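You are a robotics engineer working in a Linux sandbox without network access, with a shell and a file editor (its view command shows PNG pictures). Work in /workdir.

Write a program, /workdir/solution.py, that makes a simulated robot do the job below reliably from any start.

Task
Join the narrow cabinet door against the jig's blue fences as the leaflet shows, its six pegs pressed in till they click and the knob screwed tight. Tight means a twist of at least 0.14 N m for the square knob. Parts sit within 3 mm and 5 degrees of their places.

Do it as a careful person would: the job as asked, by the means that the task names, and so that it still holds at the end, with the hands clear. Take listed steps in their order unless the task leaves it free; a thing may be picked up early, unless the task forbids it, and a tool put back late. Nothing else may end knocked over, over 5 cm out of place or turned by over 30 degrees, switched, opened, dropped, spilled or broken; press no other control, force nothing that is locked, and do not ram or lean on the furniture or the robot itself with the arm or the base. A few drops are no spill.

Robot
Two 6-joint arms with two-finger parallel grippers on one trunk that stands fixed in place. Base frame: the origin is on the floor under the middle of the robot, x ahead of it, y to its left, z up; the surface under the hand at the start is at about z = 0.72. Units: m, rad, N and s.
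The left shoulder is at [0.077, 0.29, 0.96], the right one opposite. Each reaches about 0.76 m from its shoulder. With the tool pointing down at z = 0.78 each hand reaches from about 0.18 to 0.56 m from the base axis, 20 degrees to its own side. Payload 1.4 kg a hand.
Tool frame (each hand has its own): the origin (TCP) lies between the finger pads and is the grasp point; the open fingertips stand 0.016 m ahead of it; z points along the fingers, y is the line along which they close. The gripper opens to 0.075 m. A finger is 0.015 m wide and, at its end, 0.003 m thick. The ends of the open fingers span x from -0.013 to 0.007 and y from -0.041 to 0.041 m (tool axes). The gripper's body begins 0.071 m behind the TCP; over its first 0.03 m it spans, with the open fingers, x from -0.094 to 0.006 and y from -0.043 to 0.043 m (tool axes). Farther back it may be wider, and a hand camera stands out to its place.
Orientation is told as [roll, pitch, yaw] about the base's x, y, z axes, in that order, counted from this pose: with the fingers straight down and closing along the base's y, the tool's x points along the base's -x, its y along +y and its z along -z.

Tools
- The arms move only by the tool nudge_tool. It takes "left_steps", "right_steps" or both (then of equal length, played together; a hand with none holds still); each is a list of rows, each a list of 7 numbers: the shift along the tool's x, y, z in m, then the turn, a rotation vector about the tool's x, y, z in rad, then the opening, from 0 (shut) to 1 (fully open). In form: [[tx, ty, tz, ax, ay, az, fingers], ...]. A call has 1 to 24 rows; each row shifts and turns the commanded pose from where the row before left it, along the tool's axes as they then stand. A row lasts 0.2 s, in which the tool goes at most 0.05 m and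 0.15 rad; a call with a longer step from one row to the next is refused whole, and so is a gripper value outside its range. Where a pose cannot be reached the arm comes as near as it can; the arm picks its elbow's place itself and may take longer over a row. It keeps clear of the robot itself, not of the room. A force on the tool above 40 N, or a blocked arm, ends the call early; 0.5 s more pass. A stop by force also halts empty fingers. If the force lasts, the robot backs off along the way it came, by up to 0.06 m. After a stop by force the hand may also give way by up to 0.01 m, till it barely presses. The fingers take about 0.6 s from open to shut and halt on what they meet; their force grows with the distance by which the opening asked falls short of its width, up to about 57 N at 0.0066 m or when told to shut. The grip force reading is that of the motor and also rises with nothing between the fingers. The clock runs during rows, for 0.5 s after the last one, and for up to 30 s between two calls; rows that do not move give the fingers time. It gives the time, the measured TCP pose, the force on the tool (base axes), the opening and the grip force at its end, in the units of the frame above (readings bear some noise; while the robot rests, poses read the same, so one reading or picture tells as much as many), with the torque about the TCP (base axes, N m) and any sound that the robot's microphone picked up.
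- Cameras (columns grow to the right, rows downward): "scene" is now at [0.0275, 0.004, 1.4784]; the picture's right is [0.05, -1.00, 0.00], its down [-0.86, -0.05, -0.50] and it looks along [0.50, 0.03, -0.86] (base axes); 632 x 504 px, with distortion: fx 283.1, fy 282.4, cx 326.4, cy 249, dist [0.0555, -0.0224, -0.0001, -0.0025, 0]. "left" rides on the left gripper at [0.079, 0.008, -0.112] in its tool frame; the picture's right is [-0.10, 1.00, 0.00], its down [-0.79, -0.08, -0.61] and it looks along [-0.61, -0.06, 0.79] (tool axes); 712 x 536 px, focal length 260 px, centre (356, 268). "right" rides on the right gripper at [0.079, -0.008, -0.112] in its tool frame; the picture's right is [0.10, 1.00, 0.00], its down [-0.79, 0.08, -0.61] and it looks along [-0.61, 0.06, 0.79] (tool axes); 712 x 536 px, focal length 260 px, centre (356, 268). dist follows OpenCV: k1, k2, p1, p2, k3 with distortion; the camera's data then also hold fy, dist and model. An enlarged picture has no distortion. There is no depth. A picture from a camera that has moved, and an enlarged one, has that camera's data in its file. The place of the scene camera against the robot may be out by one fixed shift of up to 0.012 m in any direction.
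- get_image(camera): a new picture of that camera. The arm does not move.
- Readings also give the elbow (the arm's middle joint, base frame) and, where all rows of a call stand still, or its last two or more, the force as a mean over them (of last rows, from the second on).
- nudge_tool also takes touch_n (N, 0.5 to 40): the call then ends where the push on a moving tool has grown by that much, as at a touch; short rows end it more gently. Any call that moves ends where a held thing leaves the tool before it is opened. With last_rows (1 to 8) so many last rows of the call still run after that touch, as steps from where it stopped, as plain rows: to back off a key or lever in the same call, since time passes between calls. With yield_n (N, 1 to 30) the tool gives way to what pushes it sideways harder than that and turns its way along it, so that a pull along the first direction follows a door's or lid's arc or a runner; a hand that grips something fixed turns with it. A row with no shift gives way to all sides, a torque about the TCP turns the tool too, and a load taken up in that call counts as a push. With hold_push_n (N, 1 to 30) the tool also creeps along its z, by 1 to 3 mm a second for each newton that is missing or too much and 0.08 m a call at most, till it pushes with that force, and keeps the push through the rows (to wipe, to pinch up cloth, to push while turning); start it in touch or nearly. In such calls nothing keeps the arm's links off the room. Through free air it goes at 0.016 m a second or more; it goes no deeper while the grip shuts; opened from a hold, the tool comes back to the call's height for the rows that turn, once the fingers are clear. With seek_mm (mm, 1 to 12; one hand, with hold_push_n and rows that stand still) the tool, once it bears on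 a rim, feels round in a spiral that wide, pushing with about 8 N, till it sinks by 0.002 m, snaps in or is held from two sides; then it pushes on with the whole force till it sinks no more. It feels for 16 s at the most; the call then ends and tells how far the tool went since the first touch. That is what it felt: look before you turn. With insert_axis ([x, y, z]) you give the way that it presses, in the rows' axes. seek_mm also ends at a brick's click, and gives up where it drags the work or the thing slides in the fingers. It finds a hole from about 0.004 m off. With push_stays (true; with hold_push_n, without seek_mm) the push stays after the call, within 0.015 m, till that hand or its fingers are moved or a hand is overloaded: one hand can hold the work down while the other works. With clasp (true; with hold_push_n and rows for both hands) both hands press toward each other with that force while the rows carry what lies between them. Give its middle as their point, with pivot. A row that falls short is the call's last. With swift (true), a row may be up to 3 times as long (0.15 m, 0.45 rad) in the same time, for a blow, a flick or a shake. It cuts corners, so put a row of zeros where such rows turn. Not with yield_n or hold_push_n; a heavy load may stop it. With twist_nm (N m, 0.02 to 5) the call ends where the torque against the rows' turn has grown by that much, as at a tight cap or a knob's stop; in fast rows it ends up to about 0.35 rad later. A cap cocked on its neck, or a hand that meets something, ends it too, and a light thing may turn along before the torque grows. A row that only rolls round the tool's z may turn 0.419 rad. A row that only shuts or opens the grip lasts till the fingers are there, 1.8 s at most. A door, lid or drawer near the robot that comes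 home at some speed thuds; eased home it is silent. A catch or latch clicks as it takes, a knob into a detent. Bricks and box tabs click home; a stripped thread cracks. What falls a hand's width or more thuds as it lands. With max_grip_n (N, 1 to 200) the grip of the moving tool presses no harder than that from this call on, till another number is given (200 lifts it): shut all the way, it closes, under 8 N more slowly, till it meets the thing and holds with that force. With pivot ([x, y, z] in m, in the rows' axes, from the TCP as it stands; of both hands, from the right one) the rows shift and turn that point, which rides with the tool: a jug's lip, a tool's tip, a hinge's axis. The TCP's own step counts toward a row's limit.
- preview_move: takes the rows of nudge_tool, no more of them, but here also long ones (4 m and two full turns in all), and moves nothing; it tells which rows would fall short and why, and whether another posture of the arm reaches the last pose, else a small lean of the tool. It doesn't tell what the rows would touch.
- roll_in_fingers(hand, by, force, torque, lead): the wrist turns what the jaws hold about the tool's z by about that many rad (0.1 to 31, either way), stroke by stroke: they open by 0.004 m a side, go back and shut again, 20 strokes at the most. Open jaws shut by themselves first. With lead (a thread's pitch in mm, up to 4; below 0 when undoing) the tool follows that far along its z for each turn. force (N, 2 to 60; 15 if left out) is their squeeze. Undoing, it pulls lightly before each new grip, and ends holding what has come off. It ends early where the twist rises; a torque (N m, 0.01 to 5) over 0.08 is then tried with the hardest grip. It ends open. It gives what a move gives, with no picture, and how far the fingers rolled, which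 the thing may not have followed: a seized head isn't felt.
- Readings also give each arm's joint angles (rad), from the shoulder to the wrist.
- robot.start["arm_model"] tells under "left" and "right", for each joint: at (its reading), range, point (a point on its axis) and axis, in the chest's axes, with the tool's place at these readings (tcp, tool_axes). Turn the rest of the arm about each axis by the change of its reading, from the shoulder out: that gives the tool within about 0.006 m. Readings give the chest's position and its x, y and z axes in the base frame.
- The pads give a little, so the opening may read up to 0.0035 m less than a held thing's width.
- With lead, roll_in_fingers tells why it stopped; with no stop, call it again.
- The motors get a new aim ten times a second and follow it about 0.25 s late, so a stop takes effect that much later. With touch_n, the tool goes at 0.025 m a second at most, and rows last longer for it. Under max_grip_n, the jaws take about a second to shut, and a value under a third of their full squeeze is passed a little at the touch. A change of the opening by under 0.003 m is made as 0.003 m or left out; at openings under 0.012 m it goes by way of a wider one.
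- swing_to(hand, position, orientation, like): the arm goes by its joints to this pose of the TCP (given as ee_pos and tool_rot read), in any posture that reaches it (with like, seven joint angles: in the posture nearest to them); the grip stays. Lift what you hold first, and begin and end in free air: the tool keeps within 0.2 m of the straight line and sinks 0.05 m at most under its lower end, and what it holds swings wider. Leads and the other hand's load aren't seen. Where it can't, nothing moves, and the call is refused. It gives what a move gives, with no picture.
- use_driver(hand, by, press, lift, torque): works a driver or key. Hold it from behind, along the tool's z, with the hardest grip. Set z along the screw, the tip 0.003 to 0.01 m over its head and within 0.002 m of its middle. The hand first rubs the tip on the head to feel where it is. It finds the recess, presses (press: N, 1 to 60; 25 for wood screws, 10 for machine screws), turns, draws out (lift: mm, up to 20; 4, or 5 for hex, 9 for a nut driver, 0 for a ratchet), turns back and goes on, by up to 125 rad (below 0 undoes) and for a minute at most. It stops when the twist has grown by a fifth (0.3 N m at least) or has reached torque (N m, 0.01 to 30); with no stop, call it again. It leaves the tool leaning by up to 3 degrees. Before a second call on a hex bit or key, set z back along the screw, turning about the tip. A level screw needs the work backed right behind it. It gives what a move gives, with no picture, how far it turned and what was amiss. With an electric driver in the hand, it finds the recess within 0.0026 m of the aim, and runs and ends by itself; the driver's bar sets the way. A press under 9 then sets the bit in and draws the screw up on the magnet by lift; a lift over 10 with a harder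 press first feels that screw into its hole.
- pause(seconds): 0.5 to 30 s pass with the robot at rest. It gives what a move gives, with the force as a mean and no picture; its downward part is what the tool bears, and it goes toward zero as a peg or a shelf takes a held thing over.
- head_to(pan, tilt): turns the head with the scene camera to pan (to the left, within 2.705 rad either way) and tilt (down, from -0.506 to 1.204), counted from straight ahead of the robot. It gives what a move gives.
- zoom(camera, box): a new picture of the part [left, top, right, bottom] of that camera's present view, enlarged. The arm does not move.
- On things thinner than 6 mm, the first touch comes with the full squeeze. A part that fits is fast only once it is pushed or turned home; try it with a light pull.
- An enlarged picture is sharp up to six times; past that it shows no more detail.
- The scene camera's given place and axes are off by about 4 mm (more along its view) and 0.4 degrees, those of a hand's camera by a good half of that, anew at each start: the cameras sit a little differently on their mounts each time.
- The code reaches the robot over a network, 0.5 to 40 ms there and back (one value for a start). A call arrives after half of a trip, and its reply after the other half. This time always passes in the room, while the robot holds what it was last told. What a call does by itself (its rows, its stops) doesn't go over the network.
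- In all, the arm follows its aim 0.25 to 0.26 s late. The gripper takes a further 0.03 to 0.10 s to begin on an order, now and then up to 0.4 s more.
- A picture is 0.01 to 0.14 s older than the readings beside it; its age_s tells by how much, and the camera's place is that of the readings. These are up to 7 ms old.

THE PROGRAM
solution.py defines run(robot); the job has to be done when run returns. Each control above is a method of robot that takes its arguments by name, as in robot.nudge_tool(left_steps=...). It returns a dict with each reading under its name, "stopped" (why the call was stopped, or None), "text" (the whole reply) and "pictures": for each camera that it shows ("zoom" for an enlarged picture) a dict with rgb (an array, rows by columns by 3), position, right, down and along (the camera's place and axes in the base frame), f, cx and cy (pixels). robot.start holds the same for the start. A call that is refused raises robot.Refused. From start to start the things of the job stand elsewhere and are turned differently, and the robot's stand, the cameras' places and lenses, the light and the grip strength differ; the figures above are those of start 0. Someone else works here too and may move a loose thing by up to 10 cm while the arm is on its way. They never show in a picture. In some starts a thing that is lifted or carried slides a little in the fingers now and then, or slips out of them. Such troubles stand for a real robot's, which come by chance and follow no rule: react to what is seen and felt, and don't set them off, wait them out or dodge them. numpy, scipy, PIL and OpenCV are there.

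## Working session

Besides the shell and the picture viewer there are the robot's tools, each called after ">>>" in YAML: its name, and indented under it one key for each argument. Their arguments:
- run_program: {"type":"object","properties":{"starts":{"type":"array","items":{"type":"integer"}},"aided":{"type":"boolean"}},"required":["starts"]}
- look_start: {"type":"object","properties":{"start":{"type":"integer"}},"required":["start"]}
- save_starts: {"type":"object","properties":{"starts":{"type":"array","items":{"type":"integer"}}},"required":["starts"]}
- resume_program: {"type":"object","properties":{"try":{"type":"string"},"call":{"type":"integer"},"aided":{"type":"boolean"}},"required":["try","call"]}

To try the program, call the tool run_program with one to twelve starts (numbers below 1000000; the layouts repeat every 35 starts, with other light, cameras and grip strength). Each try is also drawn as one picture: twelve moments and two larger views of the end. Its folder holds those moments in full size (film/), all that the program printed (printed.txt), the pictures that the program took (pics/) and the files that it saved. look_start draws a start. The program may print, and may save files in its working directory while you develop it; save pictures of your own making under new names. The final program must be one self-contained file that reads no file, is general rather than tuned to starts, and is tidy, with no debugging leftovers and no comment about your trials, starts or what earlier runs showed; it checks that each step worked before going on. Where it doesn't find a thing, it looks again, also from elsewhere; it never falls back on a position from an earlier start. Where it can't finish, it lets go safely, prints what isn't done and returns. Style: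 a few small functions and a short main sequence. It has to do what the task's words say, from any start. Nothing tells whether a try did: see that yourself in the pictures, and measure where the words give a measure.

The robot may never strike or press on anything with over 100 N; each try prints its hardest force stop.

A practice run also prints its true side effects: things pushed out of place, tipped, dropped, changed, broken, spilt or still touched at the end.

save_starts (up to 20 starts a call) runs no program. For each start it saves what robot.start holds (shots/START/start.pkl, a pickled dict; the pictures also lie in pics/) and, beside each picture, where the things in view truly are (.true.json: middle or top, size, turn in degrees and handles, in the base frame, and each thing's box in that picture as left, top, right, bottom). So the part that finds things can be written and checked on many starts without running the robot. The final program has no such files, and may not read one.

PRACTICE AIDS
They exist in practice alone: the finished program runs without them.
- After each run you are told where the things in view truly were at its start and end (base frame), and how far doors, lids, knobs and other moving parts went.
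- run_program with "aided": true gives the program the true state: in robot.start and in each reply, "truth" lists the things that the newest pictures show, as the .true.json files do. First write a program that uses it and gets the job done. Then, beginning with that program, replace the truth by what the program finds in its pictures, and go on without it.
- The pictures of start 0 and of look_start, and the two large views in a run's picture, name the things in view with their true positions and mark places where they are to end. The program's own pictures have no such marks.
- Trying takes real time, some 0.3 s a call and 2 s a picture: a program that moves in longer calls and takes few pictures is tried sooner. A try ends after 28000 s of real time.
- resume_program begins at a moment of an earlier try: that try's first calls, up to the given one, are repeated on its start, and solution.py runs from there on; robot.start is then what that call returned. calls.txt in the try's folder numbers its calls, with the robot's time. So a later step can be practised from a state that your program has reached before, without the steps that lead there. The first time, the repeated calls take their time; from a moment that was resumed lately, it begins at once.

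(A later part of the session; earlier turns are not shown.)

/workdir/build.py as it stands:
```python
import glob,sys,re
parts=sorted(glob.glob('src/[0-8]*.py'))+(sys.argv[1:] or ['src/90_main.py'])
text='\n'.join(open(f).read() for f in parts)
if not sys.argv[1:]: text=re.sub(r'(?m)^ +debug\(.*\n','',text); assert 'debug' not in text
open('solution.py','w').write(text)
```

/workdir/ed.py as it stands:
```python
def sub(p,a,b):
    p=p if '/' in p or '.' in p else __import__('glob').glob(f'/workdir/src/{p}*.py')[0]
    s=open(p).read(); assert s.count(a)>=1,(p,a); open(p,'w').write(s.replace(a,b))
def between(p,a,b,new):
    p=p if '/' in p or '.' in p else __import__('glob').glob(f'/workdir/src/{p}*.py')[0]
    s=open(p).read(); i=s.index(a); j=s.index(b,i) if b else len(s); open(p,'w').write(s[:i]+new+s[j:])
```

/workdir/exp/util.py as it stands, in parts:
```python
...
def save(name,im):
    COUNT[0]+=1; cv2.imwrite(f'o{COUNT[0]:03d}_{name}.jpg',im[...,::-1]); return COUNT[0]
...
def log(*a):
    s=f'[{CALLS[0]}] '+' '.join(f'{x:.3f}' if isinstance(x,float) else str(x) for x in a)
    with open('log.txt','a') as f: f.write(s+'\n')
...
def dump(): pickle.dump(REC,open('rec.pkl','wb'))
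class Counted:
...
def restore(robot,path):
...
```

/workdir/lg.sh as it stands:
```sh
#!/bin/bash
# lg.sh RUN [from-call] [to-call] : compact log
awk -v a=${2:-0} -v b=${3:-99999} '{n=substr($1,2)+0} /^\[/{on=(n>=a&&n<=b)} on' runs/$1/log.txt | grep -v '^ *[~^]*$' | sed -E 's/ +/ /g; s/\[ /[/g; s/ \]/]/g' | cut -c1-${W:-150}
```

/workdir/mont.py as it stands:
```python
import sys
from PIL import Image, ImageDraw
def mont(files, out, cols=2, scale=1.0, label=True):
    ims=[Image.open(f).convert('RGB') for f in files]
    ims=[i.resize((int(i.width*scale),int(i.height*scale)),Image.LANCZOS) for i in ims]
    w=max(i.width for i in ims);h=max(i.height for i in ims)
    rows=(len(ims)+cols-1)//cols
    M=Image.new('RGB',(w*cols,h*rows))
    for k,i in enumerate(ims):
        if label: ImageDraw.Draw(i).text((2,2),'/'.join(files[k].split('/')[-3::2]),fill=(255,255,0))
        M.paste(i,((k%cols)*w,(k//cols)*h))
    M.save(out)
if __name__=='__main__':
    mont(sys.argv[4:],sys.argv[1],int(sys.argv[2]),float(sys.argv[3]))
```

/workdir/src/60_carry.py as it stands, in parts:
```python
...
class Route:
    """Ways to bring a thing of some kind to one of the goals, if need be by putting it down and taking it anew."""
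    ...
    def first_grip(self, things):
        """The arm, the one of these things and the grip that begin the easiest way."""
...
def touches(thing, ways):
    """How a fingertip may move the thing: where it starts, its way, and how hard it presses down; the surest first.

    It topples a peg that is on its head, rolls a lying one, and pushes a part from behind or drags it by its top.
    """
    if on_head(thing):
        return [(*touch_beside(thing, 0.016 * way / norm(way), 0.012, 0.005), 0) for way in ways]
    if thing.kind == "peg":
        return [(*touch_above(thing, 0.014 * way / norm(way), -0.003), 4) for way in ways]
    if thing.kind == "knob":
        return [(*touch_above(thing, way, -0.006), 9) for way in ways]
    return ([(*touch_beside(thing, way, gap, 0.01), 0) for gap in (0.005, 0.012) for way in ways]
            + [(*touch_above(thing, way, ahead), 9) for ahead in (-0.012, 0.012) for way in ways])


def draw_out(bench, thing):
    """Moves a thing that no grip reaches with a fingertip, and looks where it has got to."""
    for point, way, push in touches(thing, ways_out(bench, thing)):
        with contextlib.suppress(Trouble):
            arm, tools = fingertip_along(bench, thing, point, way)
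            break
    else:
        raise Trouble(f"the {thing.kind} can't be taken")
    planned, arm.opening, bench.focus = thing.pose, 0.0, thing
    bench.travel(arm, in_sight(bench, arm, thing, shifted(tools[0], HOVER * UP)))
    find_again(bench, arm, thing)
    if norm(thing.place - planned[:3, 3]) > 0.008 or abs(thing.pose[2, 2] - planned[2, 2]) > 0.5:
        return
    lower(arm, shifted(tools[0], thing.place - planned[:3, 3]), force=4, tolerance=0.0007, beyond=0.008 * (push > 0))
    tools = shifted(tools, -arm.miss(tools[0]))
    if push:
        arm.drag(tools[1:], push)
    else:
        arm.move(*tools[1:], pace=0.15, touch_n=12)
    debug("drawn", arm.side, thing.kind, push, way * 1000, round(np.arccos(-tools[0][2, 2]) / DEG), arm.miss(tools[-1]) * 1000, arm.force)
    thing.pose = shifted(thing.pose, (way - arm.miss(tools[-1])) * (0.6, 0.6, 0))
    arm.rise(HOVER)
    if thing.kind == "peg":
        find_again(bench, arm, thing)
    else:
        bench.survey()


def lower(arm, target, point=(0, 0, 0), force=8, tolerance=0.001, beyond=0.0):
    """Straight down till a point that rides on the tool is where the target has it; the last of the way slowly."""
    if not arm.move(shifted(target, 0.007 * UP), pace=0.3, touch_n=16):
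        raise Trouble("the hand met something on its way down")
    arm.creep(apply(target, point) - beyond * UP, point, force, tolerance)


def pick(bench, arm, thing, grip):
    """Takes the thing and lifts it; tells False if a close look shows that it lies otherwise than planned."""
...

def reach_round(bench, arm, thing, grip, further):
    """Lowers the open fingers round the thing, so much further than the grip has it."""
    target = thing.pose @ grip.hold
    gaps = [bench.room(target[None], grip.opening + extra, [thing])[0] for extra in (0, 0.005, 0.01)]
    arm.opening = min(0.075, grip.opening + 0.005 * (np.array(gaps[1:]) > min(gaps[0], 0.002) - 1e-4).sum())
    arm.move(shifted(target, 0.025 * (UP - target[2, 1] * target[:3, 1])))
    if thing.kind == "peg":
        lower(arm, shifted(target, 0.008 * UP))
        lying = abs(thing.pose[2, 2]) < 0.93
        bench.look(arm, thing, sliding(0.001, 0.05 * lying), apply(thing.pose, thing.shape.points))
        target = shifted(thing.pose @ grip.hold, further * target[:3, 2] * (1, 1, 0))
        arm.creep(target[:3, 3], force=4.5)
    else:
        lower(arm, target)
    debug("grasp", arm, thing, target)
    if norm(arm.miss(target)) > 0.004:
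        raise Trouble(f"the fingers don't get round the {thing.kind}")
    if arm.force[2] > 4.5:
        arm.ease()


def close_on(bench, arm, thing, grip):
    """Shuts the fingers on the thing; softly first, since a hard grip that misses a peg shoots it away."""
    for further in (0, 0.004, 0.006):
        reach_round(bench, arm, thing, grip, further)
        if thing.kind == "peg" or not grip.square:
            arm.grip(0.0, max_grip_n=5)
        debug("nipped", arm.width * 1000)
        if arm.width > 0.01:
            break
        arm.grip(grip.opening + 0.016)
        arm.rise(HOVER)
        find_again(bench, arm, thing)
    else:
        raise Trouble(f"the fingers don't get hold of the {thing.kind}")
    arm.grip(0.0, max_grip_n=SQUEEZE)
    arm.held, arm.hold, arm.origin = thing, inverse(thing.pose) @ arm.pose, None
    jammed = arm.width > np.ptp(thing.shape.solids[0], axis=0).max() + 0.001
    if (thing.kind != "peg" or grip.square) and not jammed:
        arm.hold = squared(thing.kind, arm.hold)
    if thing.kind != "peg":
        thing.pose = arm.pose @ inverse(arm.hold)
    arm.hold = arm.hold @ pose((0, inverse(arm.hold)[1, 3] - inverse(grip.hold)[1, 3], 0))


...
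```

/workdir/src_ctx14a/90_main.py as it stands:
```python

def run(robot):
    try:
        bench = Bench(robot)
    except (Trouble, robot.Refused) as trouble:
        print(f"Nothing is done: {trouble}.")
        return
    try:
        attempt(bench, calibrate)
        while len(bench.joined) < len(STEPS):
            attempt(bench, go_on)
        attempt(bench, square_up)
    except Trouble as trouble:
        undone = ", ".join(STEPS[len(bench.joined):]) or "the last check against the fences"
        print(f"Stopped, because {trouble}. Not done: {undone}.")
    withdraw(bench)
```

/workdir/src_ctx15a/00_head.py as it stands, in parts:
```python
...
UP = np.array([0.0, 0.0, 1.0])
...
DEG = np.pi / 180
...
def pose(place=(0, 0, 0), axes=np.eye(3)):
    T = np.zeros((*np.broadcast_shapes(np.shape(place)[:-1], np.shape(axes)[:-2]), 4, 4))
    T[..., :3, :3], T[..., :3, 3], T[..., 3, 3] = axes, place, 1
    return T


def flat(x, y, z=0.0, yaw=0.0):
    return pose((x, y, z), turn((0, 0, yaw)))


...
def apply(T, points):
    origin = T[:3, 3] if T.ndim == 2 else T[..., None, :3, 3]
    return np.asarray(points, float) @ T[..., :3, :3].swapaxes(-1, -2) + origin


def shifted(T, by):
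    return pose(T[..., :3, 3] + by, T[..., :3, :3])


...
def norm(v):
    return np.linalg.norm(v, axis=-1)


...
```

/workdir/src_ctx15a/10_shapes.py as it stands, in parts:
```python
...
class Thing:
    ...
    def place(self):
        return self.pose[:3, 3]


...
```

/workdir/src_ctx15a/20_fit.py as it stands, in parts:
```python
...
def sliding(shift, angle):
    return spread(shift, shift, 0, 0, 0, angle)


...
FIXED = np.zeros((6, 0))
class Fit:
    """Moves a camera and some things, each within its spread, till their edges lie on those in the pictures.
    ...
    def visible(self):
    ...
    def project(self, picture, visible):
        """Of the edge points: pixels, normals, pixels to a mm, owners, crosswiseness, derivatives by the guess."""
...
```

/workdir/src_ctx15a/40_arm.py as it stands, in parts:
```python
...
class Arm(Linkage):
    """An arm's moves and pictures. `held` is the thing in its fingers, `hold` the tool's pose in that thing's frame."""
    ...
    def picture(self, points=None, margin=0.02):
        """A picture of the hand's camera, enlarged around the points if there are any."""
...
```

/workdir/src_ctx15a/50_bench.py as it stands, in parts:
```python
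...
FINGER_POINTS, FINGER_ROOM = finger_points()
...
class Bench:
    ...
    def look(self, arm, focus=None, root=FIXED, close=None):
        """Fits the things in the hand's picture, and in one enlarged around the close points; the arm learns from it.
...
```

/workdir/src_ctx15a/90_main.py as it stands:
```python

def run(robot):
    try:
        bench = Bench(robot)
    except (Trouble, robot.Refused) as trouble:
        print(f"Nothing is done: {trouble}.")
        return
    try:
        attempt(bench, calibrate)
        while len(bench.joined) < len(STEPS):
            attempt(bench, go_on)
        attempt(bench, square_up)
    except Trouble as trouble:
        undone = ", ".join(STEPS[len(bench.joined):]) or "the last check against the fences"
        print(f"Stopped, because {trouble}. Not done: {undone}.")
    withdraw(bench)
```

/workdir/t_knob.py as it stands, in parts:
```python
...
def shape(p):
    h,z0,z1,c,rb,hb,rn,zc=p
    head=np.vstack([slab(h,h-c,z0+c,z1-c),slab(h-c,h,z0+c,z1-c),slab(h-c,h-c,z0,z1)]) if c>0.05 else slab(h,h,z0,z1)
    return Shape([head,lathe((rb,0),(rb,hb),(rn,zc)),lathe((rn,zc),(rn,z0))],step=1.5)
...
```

```bash
cd /workdir && W=190 bash lg.sh 051_start209 1335 1530 | grep -v "press\|offset\|inspect" | head -70; W=190 bash lg.sh 051_start203 860 960 | grep -v "press\|offset\|inspect"
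```

```text
[1339] dragging [-1.42 -6.94 5.8] [2.5 1.8 5.1]
[1340] drawn right peg 4 [-7. -12.12 0.] 52 [-1.87 -7.46 4.82] [0.3 -0.8 0.8]
[1342] o167 look right 0.19 arm [0.2 1. 0.3 0. -0. 0.]
[1342] o168 peg 0.78 [1.8 -14.7 0. 0. 0. -1.1]
[1342] plan peg right 25.005 8.723
[1344] o169 look right 0.32 arm [0.3 0.2 0.6 0. -0. 0.]
[1344] o170 peg 0.74 [52.1 -6.7 0. 0. 0. -0.3]
[1347] o171 look right 0.07 arm [-0.1 -0. -0.3 -0. 0. -0.]
[1347] o172 peg 0.70 [-49.5 5.5 0. 0. 0. 171.4]
[1347] plan peg right 37.875 21.585
[1349] o173 look right 0.44 arm [-1.6 -1.1 -3. -0. 0.1 -0.]
[1349] o174 peg 0.79 [9.8 3. 0. -0. -0. -156.8]
[1349] plan peg right 29.080 12.798
[1351] o175 look right 0.67 arm [-1. 0.4 -1.7 0. 0.1 0.]
[1351] o176 peg 0.84 [1.2 -0.9 0. 0. 0. -13.9]
[1352] > stopped in row 4 (right hand): the force on the tool passed its limit at 40 N (the readings are from after the stop); the commanded pose is now the measured one
[1354] > stopped in row 4 (right hand): the force on the tool changed by as much as was asked; the commanded pose now lies on the row's line, as far along as the tool got
[1355] TROUBLE lower < reach_round < close_on < pick < fetch < fit_in < set_peg < go_on < attempt Trouble('the hand met something on its way down')
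[1363] o177 found, missing [] [('knob', 0.82, 0)]
[1364] plan peg right 28.498 12.216
[1366] o179 look right 0.61 arm [-0.8 0.3 -1.1 0. 0. -0.]
[1366] o180 peg 0.75 [1. -0.5 0. 0. 0. -1.7]
[1396] o181 look right 0.54 arm [-1.4 -2.2 -1.1 -0. 0. -0.] peg 0.54 [1.1 1.9 1.3]
[1411] grasp right peg [0.74 -0.22 0.73] tilt 45 miss [-5.8 -0.7 -5.6 -0.4 1.1 -1.5] [0.6 0.7 4.3]
[1411] TROUBLE reach_round < close_on < pick < fetch < fit_in < set_peg < go_on < attempt Trouble("the fingers don't get round the peg")
[1419] o182 found, missing [] [('knob', 0.82, 0)]
[1420] plan peg right 37.047 20.138
[1422] o184 look right 0.59 arm [-0.9 0.6 -1.4 0. 0. 0.]
[1422] o185 peg 0.75 [1.4 -0.9 0. 0. 0. -1.5]
[1439] o186 look right 0.54 arm [0. -1.4 1.4 -0. -0. -0.] peg 0.54 [-0.1 1.3 1.]
[1465] grasp right peg [0.74 -0.22 0.73] tilt 45 miss [0.8 0.3 0.4 0. -0.1 -1.] [1.4 -0.1 -1.]
[1466] > stopped in row 1 (right hand): the force on the tool passed its limit at 41 N (the readings are from after the stop); the commanded pose is now the measured one
[1467] nipped 23.800
[1469] TROUBLE lose < check_hold < pick < fetch < fit_in < set_peg < go_on < attempt Trouble('the peg has slipped out of the fingers')
[1480] o188 look right 0.77 arm [0. 1.7 -1.2 -0. -0.1 0.]
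[1486] o189 found, missing [] [('knob', 0.82, 0)]
[1486] plan peg right 30.019 13.410
[1489] o190 look right 0.62 arm [0.1 -0.3 0.6 -0. -0. -0.]
[1489] o191 peg 0.81 [-0.3 0. 0. 0. -0. -5.7]
[1502] o192 look right 0.79 arm [-0.8 -0.3 0.2 -0. -0. -0.] peg 0.79 [0.7 0.3 2.4]
[1513] grasp right peg [0.74 -0.22 0.73] tilt 45 miss [0.2 -0.2 -0.7 -0.1 -0.1 -2.6] [-2. -0.6 -0.9]
[1514] nipped 12.900
[1517] o193 hold peg 0.68 w12.4 [-1.5 0.1 -0.9 -0.1 0.2 -0.1]
[1520] o194 hold peg 0.67 w12.4 [-0.1 0.3 -0.1 0. 1.4 0.]
[1521] o195 look right 0.77 arm [0.9 -0.9 0.1 0.1 0.1 -0.1]
[1527] put right peg [0.35 0.15 0.73] miss [0.1 0.3 0. -0.3 -0. -0.] [-4.3 -5.4 8.]
[1529] plan peg left 4.019 3.647
[861] plan peg left 3.485 3.350
[865] o125 look left 0.93 arm [0. -0.2 0.8 0.1 -0. 0.]
[865] o126 peg 0.94 [1.4 0.7 0. 0. -0. 0.4]
[874] o127 look left 0.89 arm [0.2 0.3 0.5 -0. -0.1 0.] peg 0.80 [-0.3 0.3 -0.8]
[884] grasp left peg [0.31 0.1 0.73] tilt -33 miss [0.1 -0.4 0.9 -0.3 2.2 1.4] [-1.4 1.3 6.7]
[886] nipped 13.000
[889] o128 hold peg 0.93 w12.5 [0.6 -0.1 0.4 -0. 1.9 0.]
[892] o129 look left 0.84 arm [0.8 0.6 0.6 0. -0.1 0.1] stile 0.89 [-0.8 -1. -0.2]
[893] o130 hold peg 0.98 w12.5 [0.1 0. 0. -0. 0.9 0.]
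[901] o131 look left 0.83 arm [-0. 0. 0.1 0.1 0.1 0.] stile 0.88 [0.3 0.1 0.]
[920] depth peg 57 0 [-0.2 -0.14 5.39] [1.9 0.2 6.2]
[924] clicked False [-0.9 -0.6 13.4]
[932] o132 look right 0.77 arm [-0.1 0.7 -0.1 0.1 -0.1 0.] peg 0.47 [-0.3 0.5 0.]
[934] o133 look right 0.77 arm [-0. 0.3 -0.1 0. -0. 0.] peg 0.47 [-0.4 1. 0.]
[936] o134 look right 0.76 arm [-0. 0.2 -0.1 0. -0. -0.] peg 0.42 [-0.4 0.6 0.]
[938] o135 look right 0.77 arm [0. 0.1 0. -0. -0. -0.] peg 0.38 [-0.1 0.2 0.]
[938] TROUBLE peg_height < set_peg < go_on < attempt Trouble('the peg is not in its hole')
[946] o136 found, missing [] [('knob', 0.68, 0)]
[950] o138 look right 0.79 arm [-0.8 0.5 -0.1 -0.1 0.1 0.1] peg 0.35 [0.1 0.4 0.]
[952] o139 look right 0.82 arm [-0. 0. -0.1 -0. -0. -0.] peg 0.77 [0.7 0.9 0.]
[952] proud 4.396 1.441
```

```bash
cd /workdir && grep -n CHECKPOINT runs/051_start193/log.txt runs/048_start158/log.txt runs/047_start123/log.txt runs/051_start209/log.txt; sed -n '560,600p' runs/051_start193/calls.txt | cut -c1-100 | grep -n "scene" ; cat exp/e14.py; ls exp
```

```text
runs/051_start193/log.txt:384:[491] CHECKPOINT 7
runs/048_start158/log.txt:346:[455] CHECKPOINT 7
runs/048_start158/log.txt:1282:[1496] CHECKPOINT 13
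runs/047_start123/log.txt:340:[439] CHECKPOINT 7
runs/047_start123/log.txt:1544:[1787] CHECKPOINT 13
runs/051_start209/log.txt:371:[470] CHECKPOINT 7
runs/051_start209/log.txt:1432:[1646] CHECKPOINT 13
_close=close_on; N=[0]
def close_on(bench,arm,thing,grip):
    _close(bench,arm,thing,grip)
    if sys._getframe(1).f_code.co_name=='stroke':
        N[0]+=1
        if N[0] in (3,8):
            arm.move(shifted(arm.pose,(-0.03,-0.016,0)),pace=0.15); arm.swing(arm.read); let_go(arm); log('INJECT shove')
            raise Trouble('injected')
def run(robot):
    t0=time.time()
    try:
        b=restore(robot,'/workdir/runs/048_start139/cp_13.pkl')
        stages(b,t0)
    except Exception as e:
        log(traceback.format_exc()); print('FAILED',repr(e))
    dump()
e0.py
e1.py
e10.py
e11.py
e12.py
e13.py
e14.py
e2.py
e3.py
e4.py
e5.py
e6.py
e7.py
e8.py
e9.py
util.py
```

```bash
cd /workdir && cat > /tmp/e.py <<'EOF'
exec(open('ed.py').read())
sub('60','''        lower(arm, shifted(target, 0.008 * UP))
        lying = abs(thing.pose[2, 2]) < 0.93
        bench.look(arm, thing, sliding(0.001, 0.05 * lying), apply(thing.pose, thing.shape.points))
''','''        look_closely(bench, arm, thing, target)
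''')
sub('60','''def reach_round(''','''def look_closely(bench, arm, peg, tool):
    """Measures the peg once more from just above this pose of the hand."""
    lower(arm, shifted(tool, 0.008 * UP))
    bench.look(arm, peg, sliding(0.001, 0.05 * (abs(peg.pose[2, 2]) < 0.93)), apply(peg.pose, peg.shape.points))


def reach_round(''')
sub('60','''        return
    lower(arm, shifted(tools[0], thing.place''','''        return
    if thing.kind == "peg":
        look_closely(bench, arm, thing, shifted(tools[0], thing.place - planned[:3, 3]))
    lower(arm, shifted(tools[0], thing.place''')
sub('60','        if arm.width > 0.01:\n            break','        if arm.width > 0.01 and not arm.stopped:\n            break')
EOF
python /tmp/e.py; cat > exp/e15.py <<'EOF'
import os
SNAP={}
def snap(b,arm,name):
    peg=SNAP['peg']; pic=arm.picture(apply(peg.pose,peg.shape.points),0.02); im=pic.rgb.copy()
    f=Fit([pic],arm.pose,arm.mount,FIXED,[(peg,FIXED)])
    for w in f.project(pic,f.visible())[0][::3]: cv2.circle(im,(int(w[0]),int(w[1])),1,(255,0,0),-1)
    tr=[t for t in LAST.get('truth',[]) if 'peg' in t['name'] and 'holder' not in t['name'] and norm(np.subtract(t['centre'][:2],peg.place[:2]))<.06]
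    tip=apply(arm.pose,np.vstack([FINGER_POINTS,FINGER_POINTS*(1,-1,1)])); tip=tip[tip[:,2].argmin()]
    log('SNAP',name,save('snap',im),'peg',(peg.place*1000).round(1),'axis',round(np.arctan2(peg.pose[1,2],peg.pose[0,2])/DEG),'true',[((np.array(t['centre'])*1000).round(1).tolist(),t['yaw']) for t in tr],'tip',(tip*1000).round(1),arm.force)
LAST={}
_g=Counted.__getattr__
def _ga(s,n):
    f=_g(s,n)
    def g(**k):
        r=f(**k)
        if r.get('truth'): LAST['truth']=r['truth']
        return r
    return g
Counted.__getattr__=_ga
_drag=Arm.drag
def drag(self,targets,push):
    T=self.pose; log('hand z',T[:3,2],'y',T[:3,1],'q',self.q)
    snap(SNAP['b'],self,'down'); _drag(self,targets,push); snap(SNAP['b'],self,'dragged')
Arm.drag=drag
_lc=look_closely
def look_closely(b,arm,peg,tool):
    _lc(b,arm,peg,tool); snap(b,arm,'above')
def run(robot):
    t0=time.time()
    try:
        b=restore(robot,CP); SNAP['b']=b
        peg=max((t for t in b.loose if t.kind=='peg'),key=lambda t:norm(t.place[:2]-(.06,-.3))); SNAP['peg']=peg
        b.loose=[t for t in b.loose if t.kind!='peg' or t is peg or norm(t.place-peg.place)>.09]
        for k in range(8):
            r=Route(b,'peg',[flat(.52,.11,.76,a*15*DEG) for a in range(24)]); first=r.first_grip([peg])
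            log('R',norm(peg.place[:2]-(.06,-.3)),first is not None)
            if first:
                if pick(b,*first): print('picked',k); break
            else: draw_out(b,peg)
    except Exception as e:
        log(traceback.format_exc()); print('FAILED',repr(e))
    dump()
CP='/workdir/runs/051_start193/cp_7.pkl'
EOF
python build.py exp/util.py exp/e15.py; sed -n '488,494p' runs/051_start193/calls.txt | cut -c1-100
```

```text
488 657.2 s nudge_tool
489 658.9 s swing_to
490 658.9 s zoom
491 659.1 s get_image
492 659.2 s zoom
493 663.1 s nudge_tool
494 668.7 s nudge_tool
```

>>> resume_program:
  try: "051_start193"
  call: 491
  aided: true

```text
start 193: the program ran to its end; ended at 783 s after 129 calls; force stops 0; side effects: none; picture: runs/052_start193/film.png
truly, at the start (base frame, m): door stile middle [0.417, 0.142, 0.729], turned -90.0 degrees; door stile middle [0.353, 0.107, 0.729], turned 89.0 degrees; door rail middle [0.529, 0.469, 0.729], turned -89.0 degrees; door rail middle [0.368, 0.387, 0.729], turned -115.0 degrees; knob rail middle [0.527, 0.373, 0.735], turned 114.0 degrees; raised panel middle [0.544, -0.364, 0.729], turned 12.0 degrees; raised panel middle [0.383, -0.176, 0.729], turned -100.0 degrees; walnut peg middle [0.498, -0.11, 0.727], turned 102.0 degrees; walnut peg middle [0.471, -0.192, 0.727], turned -141.0 degrees; walnut peg middle [0.384, -0.272, 0.727], turned 173.0 degrees; walnut peg middle [0.742, -0.101, 0.727], turned 73.0 degrees; walnut peg middle [0.703, -0.142, 0.727], turned 20.0 degrees; walnut peg middle [0.647, -0.247, 0.727], turned 6.0 degrees; square knob middle [0.629, 0.439, 0.732], turned 93.0 degrees; peg holder middle [0.575, -0.18, 0.729], turned -90.0 degrees
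truly, at the end (base frame, m): door stile middle [0.604, 0.11, 0.741], turned -90.0 degrees; door stile middle [0.516, 0.109, 0.741], turned 90.0 degrees; door rail middle [0.56, 0.11, 0.741], turned 90.0 degrees; door rail middle [0.56, 0.255, 0.741], turned -90.0 degrees; knob rail middle [0.56, -0.035, 0.747], turned 90.0 degrees; raised panel middle [0.56, 0.038, 0.741], turned 90.0 degrees; raised panel middle [0.561, 0.182, 0.741], turned -90.0 degrees; walnut peg middle [0.498, -0.11, 0.727], turned 102.0 degrees; walnut peg middle [0.471, -0.192, 0.727], turned -141.0 degrees; walnut peg middle [0.384, -0.272, 0.727], turned 173.0 degrees; walnut peg middle [0.692, -0.055, 0.727], turned 131.0 degrees; walnut peg middle [0.703, -0.142, 0.727], turned 20.0 degrees; walnut peg middle [0.64, -0.248, 0.727], turned -79.0 degrees; square knob middle [0.629, 0.439, 0.732], turned 93.0 degrees; peg holder middle [0.567, -0.184, 0.729], turned -90.0 degrees; leaflet middle [0.823, 0.206, 0.853], turned -90.0 degrees
truly, parts that move: right hall chest top drawer slides from 0 (shut) to 250 (open) mm: 0 at the start, 0 to 0 on the way, 0 at the end
FAILED Trouble("the peg can't be taken")
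```

```bash
cd /workdir; W=230 bash lg.sh 052_start193 | grep -v "press" | head -70
```

```text
[491] R 0.699 False
[494] o1 look right 0.73 arm [-0.1 -0.5 0.5 -0.1 -0.1 0.1]
[494] o2 peg 0.85 [-0.7 -0.6 -0. 0. 0. -14.8]
[500] o3 look right 0.76 arm [-0.4 0.3 0.5 -0. -0. -0.] peg 0.75 [0.5 -0.5 5.3]
[501] SNAP above 4 peg [730.5 -105.5 727.] axis -115 true [([742.0, -101.0, 727.0], 73.0), ([703.0, -142.0, 727.0], 20.0)] tip [736.6 -100.7 746.4] [-3.3 -0.5 0.5]
[511] hand z [0.75 0.43 -0.5] y [-0.63 0.22 -0.75] q [0.29 1.44 0.83 -0.14 1.37 -1.16]
[512] SNAP down 5 peg [730.5 -105.5 727.] axis -115 true [([740.0, -100.0, 727.0], 162.0), ([703.0, -142.0, 727.0], 20.0)] tip [736.6 -101.6 729.] [-2.5 -0.3 2.]
[513] dragging [-6.43 -2.17 2.96] [-0.2 -0.7 3.1]
[514] dragging [-4.44 -0.18 5.27] [1.9 0.1 1.2]
[516] SNAP dragged 6 peg [730.5 -105.5 727.] axis -115 true [([736.0, -97.0, 727.0], 149.0), ([703.0, -142.0, 727.0], 20.0)] tip [730.4 -108. 725.6] [-0.5 -0.2 0.]
[516] drawn right peg 4 [-12.12 -7. 0.] 60 [-4.96 -0.41 4.27] [-0.5 -0.2 0.]
[518] o7 look right 0.48 arm [0.2 -0.5 -0.3 -0.1 0.1 -0.]
[518] o8 peg 0.84 [-3.3 8.5 0. 0. 0. -8.7]
[518] R 0.692 False
[520] o9 look right 0.76 arm [-1. 0.4 0.9 0. -0.2 0.1]
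[520] o10 peg 0.84 [0.2 -0.9 0. 0. 0. -0.2]
[528] o11 look right 0.67 arm [-0.5 -0.4 0.4 -0.2 0. 0.1] peg 0.81 [0.7 0.8 1.6]
[529] SNAP above 12 peg [723.7 -101. 727.] axis -122 true [([736.0, -97.0, 727.0], 149.0), ([703.0, -142.0, 727.0], 20.0)] tip [729.8 -98.5 745.4] [-1.3 -0.3 0.7]
[547] hand z [0.61 0.61 -0.5] y [-0.79 0.44 -0.43] q [0.21 1.55 0.51 0.13 1.09 -0.83]
[548] SNAP down 13 peg [723.7 -101. 727.] axis -122 true [([735.0, -96.0, 727.0], 148.0), ([703.0, -142.0, 727.0], 20.0)] tip [730.8 -97.5 728.5] [-0.1 -0.3 0.3]
[549] dragging [-9.45 -0.2 3.19] [-1.3 -0.7 2.7]
[550] dragging [-8.03 -0.12 2.96] [3.9 1.1 3.1]
[551] dragging [-4.04 -0.81 4.25] [3.8 1.3 3.7]
[552] dragging [-2.6 -0.45 3.92] [5.8 0.4 4.9]
[554] SNAP dragged 14 peg [723.7 -101. 727.] axis -122 true [([729.0, -93.0, 727.0], 140.0), ([703.0, -142.0, 727.0], 20.0)] tip [721.5 -97.2 726.8] [0.2 0.1 1.]
[554] drawn right peg 4 [-14. 0. 0.] 60 [-3.37 -0.4 2.62] [0.2 0.1 1.]
[556] o15 look right 0.74 arm [0.8 -1.1 -0.3 -0.2 -0. -0.]
[556] o16 peg 0.57 [-1. 2.9 0. 0. 0. -10.5]
[556] R 0.687 False
[558] o17 look right 0.71 arm [-0.6 -0.6 -0.4 0.1 0. -0.1]
[558] o18 peg 0.87 [-1.6 0.8 0. 0. 0. -0.7]
[570] o19 look right 0.72 arm [-1.3 -0.2 -0.5 -0.1 0. 0.1] peg 0.67 [-0.3 -0.3 0.3]
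[571] SNAP above 20 peg [714.5 -97.4 727.] axis -133 true [([729.0, -93.0, 727.0], 141.0), ([703.0, -142.0, 727.0], 20.0)] tip [720.4 -95. 743.4] [-0.5 0. 0.1]
[585] hand z [0.69 0.4 -0.61] y [-0.7 0.6 -0.4] q [0.29 1.54 0.46 0.27 1.39 -0.67]
[586] SNAP down 21 peg [714.5 -97.4 727.] axis -133 true [([728.0, -93.0, 727.0], 141.0), ([703.0, -142.0, 727.0], 20.0)] tip [721.8 -95.3 728.9] [1.1 0.5 0.8]
[587] dragging [-3.54 1.02 7.05] [-1.3 -0.8 0.3]
[589] SNAP dragged 22 peg [714.5 -97.4 727.] axis -133 true [([705.0, -70.0, 727.0], -49.0), ([703.0, -142.0, 727.0], 20.0)] tip [712.8 -96.3 723.8] [-2. -0.2 0.2]
[589] drawn right peg 4 [-14. 0. 0.] 52 [-4.57 1.01 5.22] [-2. -0.2 0.2]
[591] o23 look right 0.66 arm [0.9 -0.7 -0.5 0. 0.1 -0.1]
[591] o24 peg 0.87 [-17.1 25.7 0. 0. 0. -4.5]
[591] R 0.672 False
[593] o25 look right 0.82 arm [0.2 -0.9 0.5 0.1 -0.1 -0.]
[593] o26 peg 0.82 [-0.3 0.2 0. 0. 0. -11.2]
[600] o27 look right 0.82 arm [-0.1 -0. -0. -0. -0.1 0.] peg 0.69 [-0.7 -0.2 1.5]
[601] SNAP above 28 peg [690.7 -72.2 727.] axis -147 true [([705.0, -70.0, 727.0], -49.0)] tip [700.2 -72.1 744.6] [-3.7 -1.4 0.5]
[611] hand z [0.76 0.2 -0.62] y [-0.26 0.97 -0.] q [0.36 1.41 0.71 0.14 1.66 0.06]
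[612] SNAP down 29 peg [690.7 -72.2 727.] axis -147 true [([692.0, -55.0, 727.0], 131.0)] tip [696.2 -66.7 729.] [-0.8 0. 0.4]
[613] dragging [-8.22 -4.22 -5.84] [3.9 2.3 4.9]
[614] dragging [-1.66 -1.26 -4.88] [4.2 2.2 5.2]
[616] SNAP dragged 30 peg [690.7 -72.2 727.] axis -147 true [([692.0, -55.0, 727.0], 131.0)] tip [688.6 -77.9 735.4] [-1.8 0. 2.3]
[616] drawn right peg 4 [-12.12 -7. 0.] 52 [-2.21 -1.66 -5.89] [-1.8 0. 2.3]
[618] o31 look right 0.70 arm [-0.9 0.3 -0.2 0. 0. 0.]
[618] o32 peg 0.82 [-6.8 17.8 0. 0. 0. 10.3]
[618] plan peg right 37.683 21.337
[618] R 0.664 True
[620] o33 look right 0.24 arm [-0.6 0.6 0.1 0.1 -0. -0.2]
[620] o34 peg 0.60 [-41.5 -16.2 0. 0. 0. -164.9]
[620] R 0.619 False
[620] Traceback (most recent call last):
 File "solution.py", line 2512, in run
 else: draw_out(b,peg)
 File "solution.py", line 1789, in draw_out
 raise Trouble(f"the {thing.kind} can't be taken")
<run_path>.Trouble: the peg can't be taken
```

```bash
cd /workdir && head -3 runs/051_start193/log.txt | cut -c1-200; cd runs/052_start193 && python ../../mont.py ../../tmp/a.png 3 0.6 o004_snap.jpg o005_snap.jpg o006_snap.jpg o012_snap.jpg o013_snap.jpg o014_snap.jpg o020_snap.jpg o021_snap.jpg o022_snap.jpg o028_snap.jpg o029_snap.jpg o030_snap.jpg
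```

```text
[10] o1 found, missing [] [('panel', 0.79, 0), ('knob rail', 0.81, 0), ('knob', 0.72, 0), ('panel', 0.63, 0)]
[10] missing [] front 0.315 left 0.509 jig [0.62 0.28 0.72]
[13] o2 look left 0.87 arm [-4.7  4.2 -1.2  0.3  0.4 -5. ]
```

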